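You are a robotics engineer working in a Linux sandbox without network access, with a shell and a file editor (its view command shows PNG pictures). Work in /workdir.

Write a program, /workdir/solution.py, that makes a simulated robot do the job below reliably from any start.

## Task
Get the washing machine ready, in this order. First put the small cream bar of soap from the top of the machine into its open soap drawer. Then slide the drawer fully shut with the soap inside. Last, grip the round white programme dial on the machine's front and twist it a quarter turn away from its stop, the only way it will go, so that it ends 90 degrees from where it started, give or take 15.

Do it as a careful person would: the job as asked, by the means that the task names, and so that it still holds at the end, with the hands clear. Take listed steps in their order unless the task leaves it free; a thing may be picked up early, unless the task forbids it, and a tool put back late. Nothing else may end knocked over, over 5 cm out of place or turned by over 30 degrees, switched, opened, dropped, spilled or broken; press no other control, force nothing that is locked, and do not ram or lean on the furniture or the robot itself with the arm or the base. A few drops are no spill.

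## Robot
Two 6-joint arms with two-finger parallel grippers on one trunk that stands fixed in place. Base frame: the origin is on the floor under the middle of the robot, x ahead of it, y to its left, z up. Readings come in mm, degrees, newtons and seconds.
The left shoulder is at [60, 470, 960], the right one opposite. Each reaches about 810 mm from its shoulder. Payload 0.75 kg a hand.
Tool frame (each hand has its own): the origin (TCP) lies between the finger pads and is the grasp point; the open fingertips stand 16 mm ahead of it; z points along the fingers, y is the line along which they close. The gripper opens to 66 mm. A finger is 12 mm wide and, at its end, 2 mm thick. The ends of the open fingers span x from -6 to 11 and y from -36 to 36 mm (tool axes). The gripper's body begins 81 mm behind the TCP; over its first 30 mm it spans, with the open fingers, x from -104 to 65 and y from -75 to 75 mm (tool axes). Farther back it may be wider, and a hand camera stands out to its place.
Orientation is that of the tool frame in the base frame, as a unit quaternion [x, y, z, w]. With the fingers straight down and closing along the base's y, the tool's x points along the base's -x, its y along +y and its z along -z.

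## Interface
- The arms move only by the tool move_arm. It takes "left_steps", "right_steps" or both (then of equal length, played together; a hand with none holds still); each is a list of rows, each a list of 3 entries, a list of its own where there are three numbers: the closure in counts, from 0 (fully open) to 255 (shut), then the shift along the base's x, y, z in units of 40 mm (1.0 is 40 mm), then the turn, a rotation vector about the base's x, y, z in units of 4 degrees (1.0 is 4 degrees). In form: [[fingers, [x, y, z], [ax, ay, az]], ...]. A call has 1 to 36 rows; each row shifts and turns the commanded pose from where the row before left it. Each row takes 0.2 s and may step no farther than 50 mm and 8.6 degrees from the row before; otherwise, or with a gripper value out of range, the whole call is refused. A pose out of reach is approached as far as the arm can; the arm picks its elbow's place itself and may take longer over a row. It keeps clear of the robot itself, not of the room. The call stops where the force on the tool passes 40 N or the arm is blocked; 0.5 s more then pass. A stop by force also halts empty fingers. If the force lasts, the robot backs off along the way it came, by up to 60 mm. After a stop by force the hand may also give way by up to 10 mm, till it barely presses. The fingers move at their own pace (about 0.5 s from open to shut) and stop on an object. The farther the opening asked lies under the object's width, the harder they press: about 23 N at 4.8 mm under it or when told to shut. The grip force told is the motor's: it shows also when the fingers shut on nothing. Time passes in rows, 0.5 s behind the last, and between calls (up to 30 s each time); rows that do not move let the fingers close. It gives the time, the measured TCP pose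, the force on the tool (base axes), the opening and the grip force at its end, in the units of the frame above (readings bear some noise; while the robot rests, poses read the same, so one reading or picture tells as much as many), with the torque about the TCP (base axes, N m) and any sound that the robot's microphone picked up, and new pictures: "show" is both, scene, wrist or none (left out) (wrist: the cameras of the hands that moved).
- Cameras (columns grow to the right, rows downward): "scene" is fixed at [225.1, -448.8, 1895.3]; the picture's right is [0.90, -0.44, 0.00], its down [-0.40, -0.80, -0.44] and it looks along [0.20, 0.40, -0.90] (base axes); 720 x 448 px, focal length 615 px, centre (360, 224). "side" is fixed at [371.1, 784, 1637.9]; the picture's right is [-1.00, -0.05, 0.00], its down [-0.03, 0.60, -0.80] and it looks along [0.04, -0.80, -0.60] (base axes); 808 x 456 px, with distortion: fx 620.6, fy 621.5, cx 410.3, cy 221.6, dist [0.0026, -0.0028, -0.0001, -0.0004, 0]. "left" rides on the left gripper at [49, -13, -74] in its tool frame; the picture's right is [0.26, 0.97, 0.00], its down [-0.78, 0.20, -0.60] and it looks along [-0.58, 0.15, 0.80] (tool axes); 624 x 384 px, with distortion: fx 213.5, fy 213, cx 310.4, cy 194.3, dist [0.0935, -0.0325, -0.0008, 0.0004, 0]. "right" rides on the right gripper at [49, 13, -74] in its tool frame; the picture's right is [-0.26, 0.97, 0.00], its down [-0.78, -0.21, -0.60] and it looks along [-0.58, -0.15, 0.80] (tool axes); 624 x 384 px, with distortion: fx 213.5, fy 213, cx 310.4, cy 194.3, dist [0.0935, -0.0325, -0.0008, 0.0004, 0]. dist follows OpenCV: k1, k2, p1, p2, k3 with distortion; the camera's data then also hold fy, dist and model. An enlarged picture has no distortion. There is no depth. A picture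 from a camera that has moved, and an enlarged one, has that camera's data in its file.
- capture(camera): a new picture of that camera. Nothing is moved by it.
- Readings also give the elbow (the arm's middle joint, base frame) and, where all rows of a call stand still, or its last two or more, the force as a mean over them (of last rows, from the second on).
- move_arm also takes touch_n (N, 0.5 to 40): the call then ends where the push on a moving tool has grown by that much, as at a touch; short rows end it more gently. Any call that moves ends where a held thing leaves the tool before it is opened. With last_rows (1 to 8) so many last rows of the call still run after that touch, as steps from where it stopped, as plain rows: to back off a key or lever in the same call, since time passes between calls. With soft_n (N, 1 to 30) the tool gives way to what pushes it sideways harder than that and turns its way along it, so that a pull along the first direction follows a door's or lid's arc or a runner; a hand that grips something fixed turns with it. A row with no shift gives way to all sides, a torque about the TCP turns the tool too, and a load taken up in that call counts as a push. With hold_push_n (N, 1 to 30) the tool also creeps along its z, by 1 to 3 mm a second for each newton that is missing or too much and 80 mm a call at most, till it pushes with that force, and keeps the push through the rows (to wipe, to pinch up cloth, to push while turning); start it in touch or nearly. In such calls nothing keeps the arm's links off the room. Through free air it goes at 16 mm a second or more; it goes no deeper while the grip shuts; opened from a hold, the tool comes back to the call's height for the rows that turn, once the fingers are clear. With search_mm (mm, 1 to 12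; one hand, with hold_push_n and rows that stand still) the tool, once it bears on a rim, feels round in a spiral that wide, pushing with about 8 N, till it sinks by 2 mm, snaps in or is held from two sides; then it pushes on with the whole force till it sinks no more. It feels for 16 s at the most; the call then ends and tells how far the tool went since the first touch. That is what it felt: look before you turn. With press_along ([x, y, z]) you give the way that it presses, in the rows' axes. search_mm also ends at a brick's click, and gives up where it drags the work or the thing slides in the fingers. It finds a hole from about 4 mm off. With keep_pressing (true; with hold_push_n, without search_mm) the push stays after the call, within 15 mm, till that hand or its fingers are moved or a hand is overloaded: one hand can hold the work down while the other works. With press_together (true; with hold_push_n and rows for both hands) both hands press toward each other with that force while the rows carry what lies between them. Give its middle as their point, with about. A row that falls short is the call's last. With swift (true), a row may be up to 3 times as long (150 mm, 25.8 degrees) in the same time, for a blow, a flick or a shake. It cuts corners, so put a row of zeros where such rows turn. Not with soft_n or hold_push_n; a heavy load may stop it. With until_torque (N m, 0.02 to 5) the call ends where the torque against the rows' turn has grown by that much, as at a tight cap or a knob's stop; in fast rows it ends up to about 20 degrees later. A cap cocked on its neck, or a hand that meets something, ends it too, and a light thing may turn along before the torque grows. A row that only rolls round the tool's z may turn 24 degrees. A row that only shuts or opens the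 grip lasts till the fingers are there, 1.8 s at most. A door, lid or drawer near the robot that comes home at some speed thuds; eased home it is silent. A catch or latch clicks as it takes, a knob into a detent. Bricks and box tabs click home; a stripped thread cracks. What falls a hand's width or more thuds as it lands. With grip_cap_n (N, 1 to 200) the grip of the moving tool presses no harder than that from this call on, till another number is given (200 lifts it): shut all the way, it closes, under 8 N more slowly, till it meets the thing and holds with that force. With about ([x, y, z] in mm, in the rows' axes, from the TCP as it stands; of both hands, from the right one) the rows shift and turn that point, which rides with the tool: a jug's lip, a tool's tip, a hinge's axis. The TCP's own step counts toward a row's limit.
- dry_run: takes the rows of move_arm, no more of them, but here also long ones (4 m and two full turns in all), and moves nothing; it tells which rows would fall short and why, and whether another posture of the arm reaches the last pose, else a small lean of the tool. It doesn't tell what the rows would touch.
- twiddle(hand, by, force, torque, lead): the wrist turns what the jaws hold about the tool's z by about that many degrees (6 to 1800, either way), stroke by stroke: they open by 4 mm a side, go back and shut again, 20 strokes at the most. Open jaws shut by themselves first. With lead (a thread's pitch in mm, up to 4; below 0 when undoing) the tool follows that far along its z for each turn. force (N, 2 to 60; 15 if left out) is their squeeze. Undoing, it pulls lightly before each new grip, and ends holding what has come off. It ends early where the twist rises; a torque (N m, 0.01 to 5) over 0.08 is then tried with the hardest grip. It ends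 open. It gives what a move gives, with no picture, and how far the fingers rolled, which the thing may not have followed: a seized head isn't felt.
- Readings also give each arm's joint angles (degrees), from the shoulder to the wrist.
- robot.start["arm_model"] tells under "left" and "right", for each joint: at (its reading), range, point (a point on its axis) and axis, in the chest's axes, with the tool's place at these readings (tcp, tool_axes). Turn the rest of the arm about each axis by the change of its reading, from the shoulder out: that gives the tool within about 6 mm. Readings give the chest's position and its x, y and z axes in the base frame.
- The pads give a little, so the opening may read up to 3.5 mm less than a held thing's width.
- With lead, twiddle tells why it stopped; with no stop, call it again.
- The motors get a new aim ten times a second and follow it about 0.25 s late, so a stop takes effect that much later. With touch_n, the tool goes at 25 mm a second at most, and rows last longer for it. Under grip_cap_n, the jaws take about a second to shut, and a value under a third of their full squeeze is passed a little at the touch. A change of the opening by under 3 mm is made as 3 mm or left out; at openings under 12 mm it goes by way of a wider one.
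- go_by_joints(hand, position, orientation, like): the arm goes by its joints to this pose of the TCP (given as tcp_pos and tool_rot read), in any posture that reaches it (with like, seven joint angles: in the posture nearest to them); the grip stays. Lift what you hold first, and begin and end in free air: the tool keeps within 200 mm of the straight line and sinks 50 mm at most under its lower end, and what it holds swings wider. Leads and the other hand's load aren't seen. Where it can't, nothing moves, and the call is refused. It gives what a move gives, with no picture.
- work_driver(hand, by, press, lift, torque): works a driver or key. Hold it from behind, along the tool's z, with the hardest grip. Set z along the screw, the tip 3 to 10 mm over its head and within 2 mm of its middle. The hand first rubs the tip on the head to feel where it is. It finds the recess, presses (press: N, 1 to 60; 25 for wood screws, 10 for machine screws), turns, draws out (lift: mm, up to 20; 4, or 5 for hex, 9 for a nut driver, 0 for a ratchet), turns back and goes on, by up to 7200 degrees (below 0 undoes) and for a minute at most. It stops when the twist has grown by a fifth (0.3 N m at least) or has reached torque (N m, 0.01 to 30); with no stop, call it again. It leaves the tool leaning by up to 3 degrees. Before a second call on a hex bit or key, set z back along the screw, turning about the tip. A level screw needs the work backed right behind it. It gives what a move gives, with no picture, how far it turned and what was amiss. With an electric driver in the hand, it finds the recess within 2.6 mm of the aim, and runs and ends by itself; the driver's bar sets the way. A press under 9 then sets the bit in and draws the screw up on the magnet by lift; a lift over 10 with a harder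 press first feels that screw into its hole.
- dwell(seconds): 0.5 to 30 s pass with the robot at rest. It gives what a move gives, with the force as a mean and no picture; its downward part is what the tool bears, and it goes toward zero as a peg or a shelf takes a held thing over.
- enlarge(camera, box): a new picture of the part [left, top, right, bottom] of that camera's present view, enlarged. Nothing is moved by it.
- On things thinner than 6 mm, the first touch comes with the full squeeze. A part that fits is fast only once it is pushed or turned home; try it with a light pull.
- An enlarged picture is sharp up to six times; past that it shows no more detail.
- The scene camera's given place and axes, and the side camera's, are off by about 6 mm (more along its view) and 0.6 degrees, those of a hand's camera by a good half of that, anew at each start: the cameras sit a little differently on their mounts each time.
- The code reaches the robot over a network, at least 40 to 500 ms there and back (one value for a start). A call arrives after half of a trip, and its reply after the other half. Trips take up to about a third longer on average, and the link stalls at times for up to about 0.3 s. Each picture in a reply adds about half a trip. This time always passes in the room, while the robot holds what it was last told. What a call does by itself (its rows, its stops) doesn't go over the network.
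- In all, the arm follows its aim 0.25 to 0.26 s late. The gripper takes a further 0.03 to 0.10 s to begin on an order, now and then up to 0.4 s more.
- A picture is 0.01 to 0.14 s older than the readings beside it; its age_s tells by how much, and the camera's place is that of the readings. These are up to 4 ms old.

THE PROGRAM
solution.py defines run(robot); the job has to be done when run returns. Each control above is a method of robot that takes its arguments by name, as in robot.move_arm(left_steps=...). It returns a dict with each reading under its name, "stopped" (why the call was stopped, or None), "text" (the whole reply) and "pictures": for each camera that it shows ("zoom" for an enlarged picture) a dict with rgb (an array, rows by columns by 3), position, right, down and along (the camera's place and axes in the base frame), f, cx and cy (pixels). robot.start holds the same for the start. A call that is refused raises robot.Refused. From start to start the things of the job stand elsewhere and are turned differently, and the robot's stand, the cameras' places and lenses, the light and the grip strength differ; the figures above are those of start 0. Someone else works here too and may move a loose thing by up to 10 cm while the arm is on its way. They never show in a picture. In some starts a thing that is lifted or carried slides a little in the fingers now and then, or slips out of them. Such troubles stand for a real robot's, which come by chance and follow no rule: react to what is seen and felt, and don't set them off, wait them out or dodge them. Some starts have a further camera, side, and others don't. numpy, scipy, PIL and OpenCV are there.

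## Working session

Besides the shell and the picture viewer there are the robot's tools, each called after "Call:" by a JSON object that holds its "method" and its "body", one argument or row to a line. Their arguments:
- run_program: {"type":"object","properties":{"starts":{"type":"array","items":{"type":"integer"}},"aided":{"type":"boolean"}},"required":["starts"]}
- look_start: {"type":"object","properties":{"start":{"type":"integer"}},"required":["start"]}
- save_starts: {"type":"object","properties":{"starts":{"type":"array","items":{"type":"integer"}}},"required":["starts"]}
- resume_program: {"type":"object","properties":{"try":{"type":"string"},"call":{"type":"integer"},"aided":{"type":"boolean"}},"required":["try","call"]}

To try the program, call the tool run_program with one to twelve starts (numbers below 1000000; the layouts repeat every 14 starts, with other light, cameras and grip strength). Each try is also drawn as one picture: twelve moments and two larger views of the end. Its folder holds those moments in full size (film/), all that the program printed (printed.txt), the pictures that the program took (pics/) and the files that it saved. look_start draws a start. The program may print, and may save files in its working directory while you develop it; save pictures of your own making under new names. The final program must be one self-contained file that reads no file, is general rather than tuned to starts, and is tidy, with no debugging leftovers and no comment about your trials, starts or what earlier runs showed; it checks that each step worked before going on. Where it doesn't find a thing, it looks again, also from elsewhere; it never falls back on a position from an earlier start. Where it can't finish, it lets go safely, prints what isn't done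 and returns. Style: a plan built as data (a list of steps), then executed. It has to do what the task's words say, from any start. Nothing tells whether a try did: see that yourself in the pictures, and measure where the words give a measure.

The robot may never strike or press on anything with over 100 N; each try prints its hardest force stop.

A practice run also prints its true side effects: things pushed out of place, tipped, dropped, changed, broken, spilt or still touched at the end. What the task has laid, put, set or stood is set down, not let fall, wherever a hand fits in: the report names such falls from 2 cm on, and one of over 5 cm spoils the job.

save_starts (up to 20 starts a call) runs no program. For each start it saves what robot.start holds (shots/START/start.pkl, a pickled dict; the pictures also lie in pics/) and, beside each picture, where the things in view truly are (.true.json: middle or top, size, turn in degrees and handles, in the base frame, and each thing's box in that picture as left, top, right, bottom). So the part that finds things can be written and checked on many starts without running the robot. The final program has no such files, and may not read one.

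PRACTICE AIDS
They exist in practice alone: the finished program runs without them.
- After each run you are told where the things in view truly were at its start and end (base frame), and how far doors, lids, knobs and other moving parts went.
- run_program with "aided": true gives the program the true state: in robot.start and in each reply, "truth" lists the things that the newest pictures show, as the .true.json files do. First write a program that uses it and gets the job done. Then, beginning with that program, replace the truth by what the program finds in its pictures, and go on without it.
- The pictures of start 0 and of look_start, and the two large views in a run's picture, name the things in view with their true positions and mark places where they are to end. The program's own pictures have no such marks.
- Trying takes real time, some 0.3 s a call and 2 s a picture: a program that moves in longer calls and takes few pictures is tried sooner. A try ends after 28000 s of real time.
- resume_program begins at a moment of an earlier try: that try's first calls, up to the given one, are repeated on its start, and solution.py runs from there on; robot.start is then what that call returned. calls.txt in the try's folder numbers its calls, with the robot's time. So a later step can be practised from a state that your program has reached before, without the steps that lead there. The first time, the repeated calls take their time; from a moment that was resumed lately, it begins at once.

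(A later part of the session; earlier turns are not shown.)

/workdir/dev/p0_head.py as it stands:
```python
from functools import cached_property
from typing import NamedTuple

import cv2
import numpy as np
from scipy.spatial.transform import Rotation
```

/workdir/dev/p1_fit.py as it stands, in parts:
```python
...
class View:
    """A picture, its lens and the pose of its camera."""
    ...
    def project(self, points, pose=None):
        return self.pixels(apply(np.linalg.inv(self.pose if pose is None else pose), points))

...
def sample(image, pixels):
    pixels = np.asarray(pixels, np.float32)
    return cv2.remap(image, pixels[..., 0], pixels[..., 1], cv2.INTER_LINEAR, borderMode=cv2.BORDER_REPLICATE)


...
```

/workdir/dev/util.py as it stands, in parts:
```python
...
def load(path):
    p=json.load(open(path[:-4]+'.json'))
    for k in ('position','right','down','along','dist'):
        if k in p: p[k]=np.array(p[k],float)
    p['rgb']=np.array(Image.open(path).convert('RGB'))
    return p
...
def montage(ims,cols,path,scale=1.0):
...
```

View /workdir/start0/pics/000_scene.png

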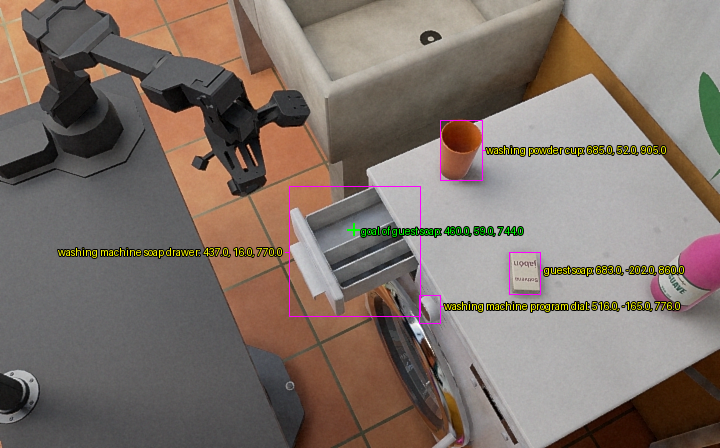

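```bash
cd /workdir/dev; cat calib.py base.py; cat ../shots/0/*.true.json 2>/dev/null | head -c 1500; ls ../shots/0 ../shots/0/pics ../runs ../runs/004_start0; python3 - <<'E'
import pickle,numpy as np
for s in range(14):
    st=pickle.load(open(f'/workdir/shots/{s}/start.pkl','rb'))
    import json,glob
    T={}
    for f in glob.glob(f'/workdir/shots/{s}/**/*.true.json',recursive=True):
        d=json.load(open(f))
        d=d if isinstance(d,list) else d.get('things',d)
        for t in d: T[t['name'].split()[-1]]=t
    if s==0: print(T); print(st['arm_model']['right'])
E
```

```text
exec(open('p0_head.py').read());exec(open('p1_fit.py').read())
import util,pickle,json
np.set_printoptions(precision=1,suppress=True,linewidth=200)
def draw(view,outline,pose,col=(255,0,0),scale=1,img=None):
    im=cv2.resize(view.rgb,None,fx=scale,fy=scale,interpolation=cv2.INTER_CUBIC) if img is None else img
    here=trace(view,outline,pose)[0];ok=view.index(here)[2]
    for u in here[ok]:
        cv2.circle(im,tuple(np.rint(((u+.5)*scale-.5)*16).astype(int)),14,col,-1,cv2.LINE_AA,4)
    return im
FP=dict(xa=6,xc=-6,zt=16,ta=2,xb=22,yb=22,xd=-20,yd=4,y0=0)
def fing(P,gap):
    out=[]
    for s in (1,-1):
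        g=gap/2+P['y0']
        A=np.array([P['xa'],s*(g+P['ta']),P['zt']]);B=np.array([P['xb'],s*(g+P['yb']),-33])
        C=np.array([P['xc'],s*g,P['zt']]);D=np.array([P['xd'],s*(g+P['yd']),-50])
        out+=[line(A+(B-A)*.03,A+(B-A)*.55,(1,s*.5,0),1e9*0+np.linalg.norm(B-A)*.52/14),line(C+(D-C)*.04,C+(D-C)*.8,(-.1,-s,0),np.linalg.norm(D-C)*.76/18),
              line([P['xa']-1,s*g,P['zt']],C+[1,0,0],(0,-s,.5),(P['xa']-P['xc']-2)/6)]
    return np.concatenate(out)
MP=dict(xf=-1,yl=299,yr=-299,zt=849,xb=600,ya=95,yb=266,t=3,d1=136,d2=181,td=2,zr=816,zd=815,xw=-148,pi=-152,po=-170,p0=81,p1=288,pz1=826,pz0=730,
        hx=-196,h0=125,h1=245,hz=763,zf=734,dy0=-270,dy1=-140,dz0=785,dz1=810,dr=24,dx=-22,fr=19.5,fx=-24,cy1=78,cz0=728,cz1=826)
def circle(x,r,z,inward,n=28):
    a=np.arange(n)*2*np.pi/n;e=np.column_stack([0*a,np.cos(a),np.sin(a)])
    return np.stack([np.array([x,0,z])+r*e,np.column_stack([0*a,-np.sin(a),np.cos(a)]),-inward*e],1)
def ln(a,b,br,n): return line(a,b,br,np.linalg.norm(np.array(a,float)-b)/n)
def machine(P):
    g=type('P',(),P);o={};Z=(0,0,0)
    o['front']=ln([g.xf,g.yr+8,g.zt],[g.xf,g.yl-8,g.zt],Z,50)
    o['left']=ln([8,g.yl,g.zt],[g.xb-8,g.yl,g.zt],(0,-1,0),30);o['right']=ln([8,g.yr,g.zt],[g.xb-8,g.yr,g.zt],(0,1,0),30)
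    o['back']=ln([g.xb,g.yr+8,g.zt],[g.xb,g.yl-8,g.zt],(-1,0,0),20)
    for n,y0,y1,z in(('a',g.ya,g.ya+g.t,g.zr),('b',g.yb-g.t,g.yb,g.zr),('d1',g.d1-g.td/2,g.d1+g.td/2,g.zd),('d2',g.d2-g.td/2,g.d2+g.td/2,g.zd)):
        o[n+'0']=ln([g.xw+12,y0,z],[15,y0,z],(0,1,0),18);o[n+'1']=ln([g.xw+12,y1,z],[15,y1,z],(0,-1,0),18)
    o['w']=ln([g.xw,g.ya+12,g.zr],[g.xw,g.yb-12,g.zr],(-1,0,0),18)
    o['po']=ln([g.po,g.p0+6,g.pz1],[g.po,g.p1-6,g.pz1],(1,0,0),24);o['pi']=ln([g.pi,g.p0+6,g.pz1],[g.pi,g.p1-6,g.pz1],(-1,0,0),24)
    for n,y,s in(('p0',g.p0,1),('p1',g.p1,-1)):
        o[n+'t']=ln([g.po+4,y,g.pz1],[g.pi-4,y,g.pz1],(0,s,0),4)
        o[n+'o']=ln([g.po,y,g.pz1-8],[g.po,y,g.pz0+8],Z,8);o[n+'i']=ln([g.pi,y,g.pz1-8],[g.pi,y,g.pz0+8],Z,8)
    o['pb']=ln([g.po,g.p0+6,g.pz0],[g.po,g.p1-6,g.pz0],(0,0,1),16)
    o['h']=ln([g.hx,g.h0+3,g.hz],[g.hx,g.h1-3,g.hz],(1,0,0),12)
    o['h0']=ln([g.hx+3,g.h0,g.hz],[g.po-3,g.h0,g.hz],(0,1,0),4);o['h1']=ln([g.hx+3,g.h1,g.hz],[g.po-3,g.h1,g.hz],(0,-1,0),4)
    o['f1']=ln([g.xw+12,g.d2+g.td/2,g.zf],[0,g.d2+g.td/2,g.zf],Z,14);o['f2']=ln([g.xw+12,g.yb-g.t,g.zf],[0,g.yb-g.t,g.zf],Z,14)
    o['f3']=ln([g.xw,g.d2+10,g.zf],[g.xw,g.yb-14,g.zf],Z,8)
    x=-.7
    o['D0']=ln([x,g.dy0+3,g.dz0],[x,g.dy1-3,g.dz0],(0,0,-1),12);o['D1']=ln([x,g.dy0+3,g.dz1],[x,g.dy1-3,g.dz1],(0,0,1),12)
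    o['D2']=ln([x,g.dy0,g.dz0+2],[x,g.dy0,g.dz1-2],(0,-1,0),5);o['D3']=ln([x,g.dy1,g.dz0+2],[x,g.dy1,g.dz1-2],(0,1,0),5)
    o['face']=circle(g.fx,g.fr,776,-1)
    o['c1']=ln([x,g.cy1,g.cz0+6],[x,g.cy1,g.cz1-6],(0,-1,0),10)
    return o
def boxes(P):
    g=type('P',(),P);e=.6
    B=[([g.xf+1.5,g.yr+1.5,830],[g.xb-1.5,g.yl-1.5,g.zt-.5]),([g.xf+2.5,g.yr+2.5,0],[g.xb-2.5,g.cy1-1,830]),([g.po+e,g.p0+e,g.pz0+e],[g.pi-e,g.p1-e,g.pz1-e]),([g.hx+e,g.h0+e,g.hz-20],[g.po,g.h1-e,g.hz-e]),([g.xw-g.t+e,g.ya+e,g.zf-3],[g.xw-e,g.yb-e,g.zr-e]),([g.xw,g.ya+e,g.zf-3],[30,g.yb-e,g.zf-e])]
    for y0,y1,z in((g.ya,g.ya+g.t,g.zr),(g.yb-g.t,g.yb,g.zr),(g.d1-g.td/2,g.d1+g.td/2,g.zd),(g.d2-g.td/2,g.d2+g.td/2,g.zd)): B.append(([g.xw,y0+.3,g.zf],[30,y1-.3,z-e]))
    return B
def fmask(view,cam,gap):
    m=np.zeros(view.masked.shape,np.uint8)
    for s in(1,-1):
        g=gap/2;V=np.array([[x,s*(g+y),z] for x,y,z in[(10,-2,19),(10,4,19),(-4,-2,19),(-4,4,19),(22,1,-33),(22,25,-33),(-20,1,-33),(-20,25,-33),(22,3,-45),(22,28,-45),(-27,3,-58),(0,28,-58)]])
        Q=apply(np.linalg.inv(cam),V);u=Q[:,:2]/np.maximum(Q[:,2:],3);r2=np.minimum((u**2).sum(1,keepdims=True),1.4);u=u*(1+.0935*r2-.0325*r2**2)*view.focal+view.centre
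        cv2.fillConvexPoly(m,cv2.convexHull(u.astype(np.int32)),1)
    return cv2.dilate(m,np.ones((7,7),np.uint8))>0
import numpy as np, cv2, pickle
from scipy.spatial.transform import Rotation as Rot
np.set_printoptions(precision=1,suppress=True,linewidth=160)
DOWN=np.array([[-1.,0,0],[0,1,0],[0,0,-1]])
def rv(v): return Rot.from_rotvec(np.radians(v)).as_matrix()
def logr(R): return np.degrees(Rot.from_matrix(R).as_rotvec())
def aim(yaw=0,pitch=0,roll=0):
    return rv([0,0,yaw])@rv([roll,0,0])@rv([0,-pitch,0])@DOWN
LOG=[]
class Arm:
    def __init__(s,robot,side):
        s.robot=robot;s.side=side;s.r=robot.start;s.grip=0
    @property
    def p(s): return np.array(s.r[s.side+'_tcp_pos'],float)
    @property
    def R(s): return Rot.from_quat(s.r[s.side+'_tool_rot']).as_matrix()
    @property
    def q(s): return np.array(s.r[s.side+'_joint angles'],float)
    @property
    def F(s): return np.array(s.r[s.side+'_ft_force'],float)
    def rows(s,rows,**kw):
        for i in range(0,len(rows),36):
            s.r=s.robot.move_arm(**{s.side+'_steps':rows[i:i+36]},**kw)
            if s.r['stopped']: print('STOP',s.r['stopped']);break
        return s.r
    def shift(s,d,w=(0,0,0),step=30,turn=6,**kw):
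        d=np.array(d,float);w=np.array(w,float)
        n=int(max(1,np.ceil(np.linalg.norm(d)/step),np.ceil(np.linalg.norm(w)/turn)))
        return s.rows([[s.grip,(d/n/40).tolist(),(w/n/4).tolist()]]*n,**kw)
    def goto(s,p,R=None,fix=1,**kw):
        R=s.R if R is None else R
        for k in range(1+fix):
            d=np.array(p)-s.p;w=logr(R@s.R.T)
            if k and np.linalg.norm(d)<2.5 and np.linalg.norm(w)<1: break
            s.shift(d,w,**kw)
            if s.r['stopped']:break
        pass
    def fingers(s,g,**kw):
        s.grip=g;return s.rows([[g,[0,0,0],[0,0,0]]]*2,**kw)
    def snap(s,tag,cam=None,box=None):
        cam=cam or s.side
        r=s.robot.capture(camera=cam) if box is None else s.robot.enlarge(camera=cam,box=[int(v) for v in box])
        pic=list(r['pictures'].values())[0]
        LOG.append(dict(tag=tag,cam=cam,pic=pic,side=s.side,p=s.p,R=s.R,q=s.q,gap=s.r[s.side+'_finger_gap'],truth=r.get('truth')))
        pickle.dump(LOG,open('log.pkl','wb'))
        return pic
    def zoom(s,tag,cam,X,w):
        p=s.robot.start['pictures'][cam];d=np.array(X)-p['position'];z=d@p['along']
        u=np.array([p['cx']+p['f']*(d@p['right'])/z,p['cy']+p['f']*(d@p['down'])/z]);h=w*p['f']/z
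        H,W=p['rgb'].shape[:2]
        return s.snap(tag,cam,[max(0,u[0]-h),max(0,u[1]-h*H/W),min(W,u[0]+h),min(H,u[1]+h*H/W)])
def truth(robot):
    return {t['name'].split()[-1]:t for t in robot.start['truth']}
../runs:
002_start4
003_start4
004_start0
004_start2
004_start4
005_start0
006_start4

../runs/004_start0:
calls.txt
film
film.png
log.pkl
pics
printed.txt
solution.py

../shots/0:
pics
start.pkl

../shots/0/pics:
000_left.json
000_left.png
000_left.true.json
000_right.json
000_right.png
000_right.true.json
000_scene.json
000_scene.png
000_scene.true.json
000_side.json
000_side.png
000_side.true.json
{'soap': {'name': 'guest soap', 'centre': [683.0, -202.0, 860.0], 'size': [48.0, 75.0, 20.0], 'yaw': 152.0, 'tilt': 0, 'foot_top_z': [850.0, 870.0]}, 'drawer': {'name': 'washing machine soap drawer', 'centre': [437.0, 16.0, 770.0], 'handles': [[332.0, 20.0, 751.0]], 'moves': 'slides', 'axis': [-1.0, 0.0, 0.0], 'now': 170.0, 'shut_open': [0.0, 200.0], 'box': [175, 85, 316, 218]}, 'dial': {'name': 'washing machine program dial', 'centre': [516.0, -165.0, 776.0], 'handles': [[514.0, -165.0, 776.0]], 'moves': 'turns', 'axis': [1.0, 0.0, 0.0], 'pivot': [526.0, -165.0, 776.0], 'now': 0.0, 'shut_open': [0.0, 315.0]}, 'cup': {'name': 'washing powder cup', 'centre': [685.0, 52.0, 905.0], 'size': [76.0, 72.0, 110.0], 'yaw': -90.0, 'tilt': 0, 'foot_top_z': [850.0, 960.0], 'box': [218, 262, 263, 332]}}
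{'at': [-51.5, 2.7, 0.0, 83.52, -0.09, 95.96, -51.59], 'range': [[-175.0, 175.0], [-104.0, 70.0], [0.0, 0.0], [2.0, 178.0], [-175.0, 175.0], [-105.0, 126.0], [-175.0, 175.0]], 'point': [[60.0, -470.0, -48.0], [60.0, -470.0, 0.0], [60.0, -470.0, 0.0], [105.8, -527.6, 296.9], [230.1, -683.8, 310.1], [292.2, -761.9, 316.7], [289.6, -758.8, 212.0]], 'axis': [[0.0, 0.0, 1.0], [0.7826, 0.6225, 0.0], [0.0, 0.0, 0.0], [0.7826, 0.6225, 0.0], [0.6212, -0.7809, 0.066], [0.7826, 0.6225, -0.0016], [-0.0249, 0.0287, -0.9993]], 'slides': [False, False, False, False, False, False, False], 'tcp': [287.3, -756.1, 117.1], 'tool_axes': [[-0.9997, -0.001, 0.0241], [-0.0003, 0.9996, 0.0288], [-0.0241, 0.0287, -0.9993]]}
```

```bash
cd /workdir/dev; python3 - <<'E'
import pickle,numpy as np
from util import *
L=pickle.load(open('../runs/004_start0/log.pkl','rb'))
print([(e['tag'],e['cam']) for e in L])
ims=[e['pic']['rgb'] for e in L if e['cam']=='right' and e['pic']['rgb'].shape[1]==624][:12]
montage(ims,3,'/tmp/m.png',0.8)
E
```

```text
[('scene', 'scene'), ('scene_drawer', 'scene'), ('side_drawer', 'side'), ('f0', 'right'), ('f1', 'right'), ('f2', 'right'), ('f2z', 'right'), ('f2s', 'scene'), ('f3', 'right'), ('f4', 'right'), ('f5', 'right'), ('f6', 'right'), ('f7', 'right'), ('f8', 'right'), ('f8z', 'right'), ('f8s', 'scene')]
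```

View /tmp/m.png

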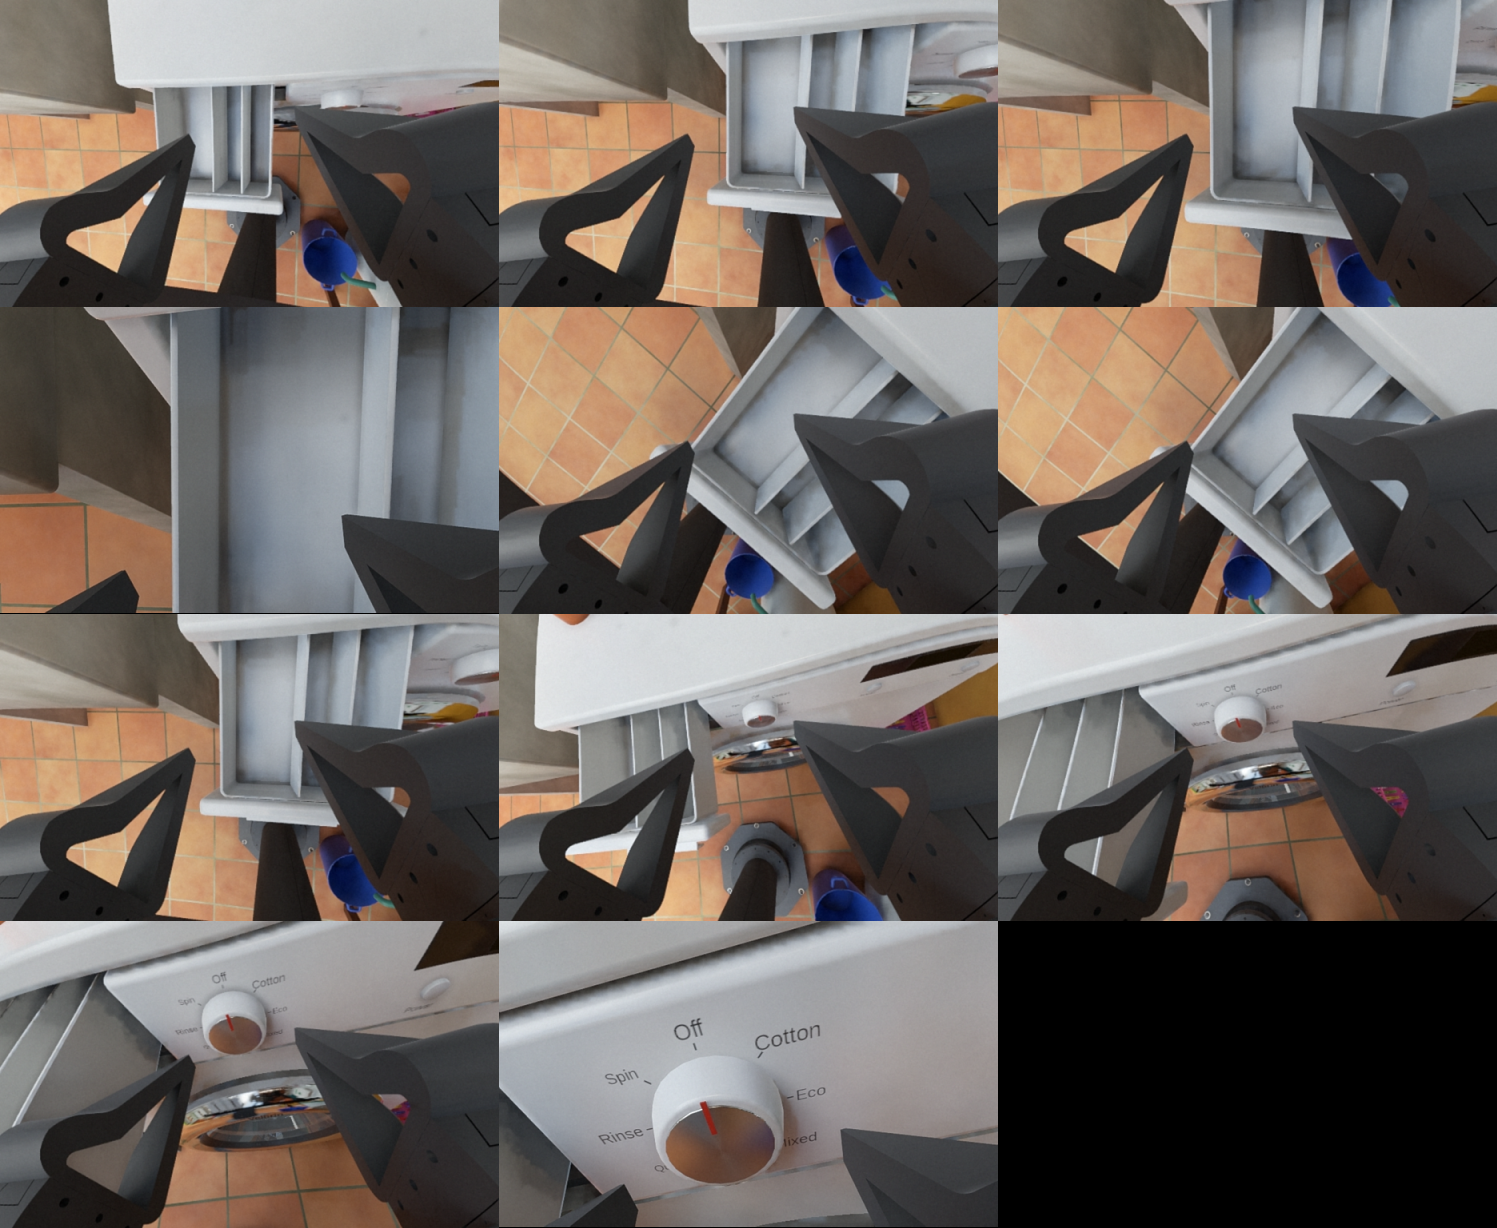

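```bash
cd /workdir/dev; python3 - <<'E'
import pickle,numpy as np,json,glob
for s in range(14):
    T={}
    for f in glob.glob(f'/workdir/shots/{s}/pics/*.true.json'):
        d=json.load(open(f))
        d=d if isinstance(d,list) else d.get('things',d)
        for t in d: T[t['name'].split()[-1]]=t
    O=np.array(T['drawer']['handles'][0])+[194,-185,-751]
    so=np.array(T['soap']['centre'])
    print(s,O,'soap',so,'rel',so-O,'long axis',(T['soap']['yaw']+90+90)%180-90,'bearing',round(np.degrees(np.arctan2(so[1]+470,so[0]-60))),'dist',round(np.hypot(so[0]-60,so[1]+470)),'cup',np.array(T['cup']['centre'])-O if 'cup' in T else None)
E
cat ../runs/006_start4/printed.txt; cat ../runs/006_start4/dyn.txt | head -40
```

```text
0 [ 526. -165.    0.] soap [ 683. -202.  860.] rel [157. -37. 860.] long axis 62.0 bearing 23 dist 678 cup [159. 217. 905.]
1 [ 476. -165.    0.] soap [ 726. -195.  860.] rel [250. -30. 860.] long axis -8.0 bearing 22 dist 721 cup [159. 246. 905.]
2 [ 576. -215.    0.] soap [ 661. -287.  860.] rel [ 85. -72. 860.] long axis -46.0 bearing 17 dist 628 cup None
3 [ 526. -165.    0.] soap [ 636. -283.  860.] rel [ 110. -118.  860.] long axis 30.0 bearing 18 dist 606 cup [ 31. 175. 905.]
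4 [ 476. -165.    0.] soap [ 590. -266.  860.] rel [ 114. -101.  860.] long axis 79.0 bearing 21 dist 568 cup [ 49. 175. 905.]
5 [ 476. -165.    0.] soap [ 644. -184.  860.] rel [168. -19. 860.] long axis 56.0 bearing 26 dist 650 cup [159. 237. 905.]
6 [ 476. -165.    0.] soap [ 571. -103.  860.] rel [ 95.  62. 860.] long axis 34.0 bearing 36 dist 629 cup [ 53. 175. 905.]
7 [ 526. -165.    0.] soap [ 705. -247.  860.] rel [179. -82. 860.] long axis 9.0 bearing 19 dist 682 cup [159. 243. 905.]
8 [ 476. -165.    0.] soap [ 623. -332.  860.] rel [ 147. -167.  860.] long axis 74.0 bearing 14 dist 580 cup [159. 102. 905.]
9 [ 526. -165.    0.] soap [ 643. -168.  860.] rel [117.  -3. 860.] long axis 53.0 bearing 27 dist 657 cup None
10 [ 526. -165.    0.] soap [ 612. -296.  860.] rel [  86. -131.  860.] long axis -51.0 bearing 17 dist 579 cup [ 30. 175. 905.]
11 [ 476. -215.    0.] soap [ 609. -338.  860.] rel [ 133. -123.  860.] long axis 75.0 bearing 14 dist 565 cup [159.  93. 905.]
12 [ 526. -215.    0.] soap [ 619. -231.  860.] rel [ 93. -16. 860.] long axis 0.0 bearing 23 dist 608 cup [159. 208. 905.]
13 [ 526. -165.    0.] soap [ 614. -126.  860.] rel [ 88.  39. 860.] long axis 68.0 bearing 32 dist 652 cup [ 58. 175. 905.]
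left err [-1.   1.2  7.3] dq [-92.4 -47.4  39.3   4.7  -6.9 -72.1] lag [ 1.17 -1.56  2.16 -1.69 -1.8   0.91] band [0.5 1.3 0.6 0.4 0.4 0.4] F 17 437 
up err [-2.   1.   4.2] dq [ 66.2 -32.   32.7   3.7 -26.4  45.8] lag [-0.19 -0.94  1.13  1.05 -1.01 -0.41] band [0.5 1.3 0.6 0.4 0.4 0.4] F 12 375 
stage err [ -1.1  -2.  -17.6] dq [ 22.1  55.5 -35.1  -8.1 -19.9  19.7] lag [-0.37  0.37 -1.01  1.32 -0.28 -1.28] band [0.5  1.3  0.6  0.16 0.4  0.4 ] F 17 503 
flip err [ 4.  -4.5  2.6] dq [-8.   0.8 -7.6 26.5 10.9 95.3] lag [-0.38 -0.87  1.78  1.04 -2.71 -0.93] band [0.2  1.3  0.6  0.16 0.4  0.4 ] F 16 522 
front err [-0.9 -3.3  2.6] dq [ 17.4 -14.1  28.6  -4.5 -20.5  14.1] lag [ 0.24 -2.55  2.04  0.51 -3.01 -0.56] band [0.2  1.3  0.6  0.24 0.4  0.4 ] F 18 440 
drawer err [-2.4  0.  -5.3] dq [ 13.1  28.4 -36.5  -8.8   5.9  18.8] lag [ 0.32 -0.34  0.66 -0.56 -2.23  0.67] band [0.2  1.3  0.6  0.24 0.39 0.4 ] F 21 546 
again err [0.7 1.1 0.8] dq [ 0.1 -0.4 -0.2 -1.1 -0.   1.2] lag [ 0.23 -3.33  1.58 -0.14 -3.11  0.2 ] band [0.2  1.46 0.6  0.24 0.39 0.4 ] F 8 546 
[0, 0, -20] err [-3.3 -2.4 -6.2] dq [-0.   0.8  2.6  0.8 -3.6 -1. ] lag [ 0.11 -0.69  2.51  0.32 -3.63 -0.59] band [0.2  1.46 0.49 0.23 0.64 0.4 ] F 6 542 
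[0, 4, 0] err [ 0.6 -0.9 -0.6] dq [ 0.1  0.5 -1.7 -0.2 -0.   0.4] lag [ 0.23 -0.61  1.25 -0.29 -3.19  0.33] band [0.2  1.46 0.6  0.29 0.64 0.45] F 20 546 
[0, -4, 0] err [-0.3  1.   1.8] dq [-0.1 -0.7  1.1  0.1 -0.4 -0.3] lag [ 0.11 -3.29  2.28 -0.01 -3.26 -0.26] band [0.2  1.37 0.54 0.29 0.64 0.33] F 21 542 
[4, 0, 0] err [-3.6 -1.5 -1.5] dq [-0.5  0.7 -1.1  0.3  0.9 -0.1] lag [-0.15 -0.33  0.71  0.11 -2.32 -0.1 ] band [0.23 1.46 0.74 0.29 0.5  0.33] F 22 544 
[-4, 0, 0] err [-0.6  0.5 -0.2] dq [ 0.3 -0.3  0.4 -0.3 -0.8  0.4] lag [ 0.19 -3.32  2.31  0.   -3.55  0.1 ] band [0.2  1.49 0.79 0.16 0.59 0.21] F 26 542 
[0, 0, 10] err [-0.9  3.4  4.2] dq [-0.1 -0.7 -0.7  0.3  1.2 -0. ] lag [-0.   -3.53  1.95  0.11 -3.16 -0.02] band [0.2  1.49 0.3  0.16 0.27 0.21] F 7 544 
[0, 0, -10] err [-0.9  0.6 -2.5] dq [-0.1  0.4  2.  -0.  -2.2 -0.3] lag [-0.02 -0.73  2.28 -0.18 -3.33 -0.02] band [0.2  1.42 0.24 0.16 0.16 0.16] F 7 542 
[0, -3, -3] err [ 1.  -0.7  3.9] dq [-0.2 -0.5  1.  -0.  -0.5 -0.1] lag [-0.1  -3.19  2.37  0.05 -3.62 -0.05] band [0.2  1.27 0.24 0.16 0.16 0.16] F 25 539 
[0, 2, 0] err [-1.2  0.6 -0.6] dq [ 0.2  0.7 -0.6  0.1  0.   0.1] lag [ 0.22 -0.61  1.59 -0.07 -3.25 -0.14] band [0.2  1.29 0.36 0.16 0.16 0.16] F 22 541 
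[0, 0, -25] err [-2.1  0.4 -0.3] dq [-0.1  1.9  1.3  0.4 -3.1 -0.9] lag [ 0.06 -0.33  1.7  -0.32 -3.11 -0.1 ] band [0.2  1.29 0.24 0.16 0.16 0.16] F 6 537 
[0, 0, 60] err [ 1.4  0.6 -1. ] dq [-0.1 -3.6 -5.3 -1.5  9.   1.5] lag [-0.01 -3.22  1.7  -0.15 -2.85 -0.04] band [0.2  1.41 0.24 0.16 0.16 0.16] F 8 548 
back err [ 0.1 -3.2  4. ] dq [-20.6 -32.3  44.4  13.6  -6.9 -29.4] lag [-0.15 -2.22  1.46  1.08 -2.5  -1.06] band [0.2  1.41 0.24 0.16 0.16 0.16] F 16 412 
back err [ -9.8   1.1 -10.5] dq [  21.6    7.5    9.5  -83.6   -3.1 -187.8] lag [ 0.51  1.01  0.33 -2.88  0.42  2.62] band [0.2  1.57 0.24 0.16 0.16 0.16] F 5 371 
dial err [-3.2  6.6  1.3] dq [  4.3  28.6   0.9 -51.   25.1  60. ] lag [ 0.37  1.85 -0.8  -0.02  1.92  0.82] band [0.2  1.57 0.24 0.16 0.16 0.16] F 7 362 
again err [-1.  -2.7 -2.3] dq [-0.1  0.8 -1.1  2.9  1.2 -2.1] lag [ 0.02  1.59 -1.72  0.57  1.71 -0.01] band [0.2  1.57 0.41 0.27 0.16 0.37] F 11 362 
[0, 4, 0] err [0.1 0.8 0.5] dq [ 0.4 -0.  -1.2  0.8 -0.3 -1.1] lag [ 0.29  0.94 -1.35  0.01  1.28  0.54] band [0.2  1.57 0.41 0.27 0.21 0.37] F 6 366 
[0, -4, 0] err [1.4 1.9 6.3] dq [-0.4 -0.3  1.2 -1.1 -0.   1.2] lag [ 0.05 -0.71 -0.76  0.14  1.35  0.45] band [0.2  1.24 0.32 0.16 0.21 0.16] F 16 362 
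[0, 0, 4] err [-0.5  0.3  0.7] dq [ 0.2  0.1  0.   0.9 -0.2 -1.3] lag [ 0.41 -0.11 -0.96  0.54  1.29 -0.07] band [0.2  1.24 0.32 0.19 0.21 0.24] F 7 361 
[0, 0, -4] err [-0.9  0.2 -1.3] dq [-0.   0.8 -0.3 -0.1  0.2  0.3] lag [ 0.28  1.61 -1.54  0.42  1.7   0.39] band [0.2  1.17 0.37 0.16 0.2  0.24] F 12 362 
[10, 0, 0] err [-0.4 -0.9 -1.1] dq [-1.5  0.2 -1.2 -0.8 -0.8 -0.6] lag [ 0.03  1.57 -1.68  0.62  1.24  0.19] band [0.2  1.17 0.37 0.16 0.22 0.16] F 12 367 
[-10, 0, 0] err [0.5 0.3 2.1] dq [ 1.5 -0.4  1.   1.3  0.7  0.9] lag [ 0.39 -0.53 -0.67  0.3   1.67  0.89] band [0.2  1.08 0.48 0.16 0.22 0.31] F 16 362 
-20 0 90  ok ok ok ok
-20 0 83  ok ok ok ok
-20 0 75  ok ok ok ok
-20 15 90  ok ok ok ok
-20 15 80  ok ok ok ok
-35 0 90  ok ok ok ok
-35 0 83  ok ok ok ok
-35 0 75  ok ok ok ok
-35 15 90  ok ok ok ok
-35 15 80  ok ok ok ok
-55 0 90  ok ok ok ok
-55 0 83  ok ok ok ok
```

```bash
cd /workdir/dev; cat > data.py <<'E'
import pickle,numpy as np,json,glob
def start(s):
    st=pickle.load(open(f'/workdir/shots/{s}/start.pkl','rb'));T={}
    for f in glob.glob(f'/workdir/shots/{s}/pics/*.true.json'):
        d=json.load(open(f));d=d if isinstance(d,list) else d.get('things',d)
        for t in d: T[t['name'].split()[-1]]=t
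    O=np.array(T['drawer']['handles'][0])+[194,-185,-751]
    return st,T,O
E
python3 - <<'E'
exec(open('p0_head.py').read());exec(open('p1_fit.py').read());exec(open('p2_models.py').read())
from data import *;from util import montage
ims=[]
for s in range(20):
    st,T,O=start(s);v=View(st['pictures']['scene'])
    ys,xs=np.meshgrid(np.arange(320,-330,-2.),np.arange(600,-20,-2.))
    P=np.stack([xs,ys,0*xs+860],-1)+O
    ims.append(sample(v.rgb,v.project(P.reshape(-1,3)).reshape(*xs.shape,2)))
montage(ims,5,'/tmp/m.png')
ims=[]
for r in ('003_start4','004_start0','004_start2','004_start4'):
    L=pickle.load(open(f'../runs/{r}/log.pkl','rb'))
    print(r,[(e['tag'],e['cam']) for e in L])
    ims+=[e['pic']['rgb'] for e in L if 'soap' in e['tag']]
montage(ims,3,'/tmp/m2.png',0.8)
E
```

```text
003_start4 [('hand_x', 'scene'), ('open', 'right'), ('hand_x48', 'scene'), ('g70', 'right'), ('hand_y', 'scene'), ('hand_-x', 'scene'), ('shut', 'right'), ('soap_far', 'right'), ('soap_near', 'right'), ('drawer1', 'right'), ('drawer2', 'right'), ('drawer3', 'right'), ('drawer3s', 'scene'), ('dial0', 'right'), ('dial1', 'right'), ('dial2', 'right'), ('dial3', 'right'), ('dial3s', 'scene')]
004_start0 [('scene', 'scene'), ('scene_drawer', 'scene'), ('side_drawer', 'side'), ('f0', 'right'), ('f1', 'right'), ('f2', 'right'), ('f2z', 'right'), ('f2s', 'scene'), ('f3', 'right'), ('f4', 'right'), ('f5', 'right'), ('f6', 'right'), ('f7', 'right'), ('f8', 'right'), ('f8z', 'right'), ('f8s', 'scene')]
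004_start2 [('scene', 'scene'), ('scene_drawer', 'scene'), ('side_drawer', 'side'), ('f0', 'right'), ('f1', 'right'), ('f2', 'right'), ('f2z', 'right'), ('f2s', 'scene'), ('f3', 'right'), ('f4', 'right'), ('f5', 'right'), ('f6', 'right'), ('f7', 'right'), ('f8', 'right'), ('f8z', 'right'), ('f8s', 'scene')]
004_start4 [('scene', 'scene'), ('scene_drawer', 'scene'), ('side_drawer', 'side'), ('f0', 'right'), ('f1', 'right'), ('f2', 'right'), ('f2z', 'right'), ('f2s', 'scene'), ('f3', 'right'), ('f4', 'right'), ('f5', 'right'), ('f6', 'right'), ('f7', 'right'), ('f8', 'right'), ('f8z', 'right'), ('f8s', 'scene')]
```

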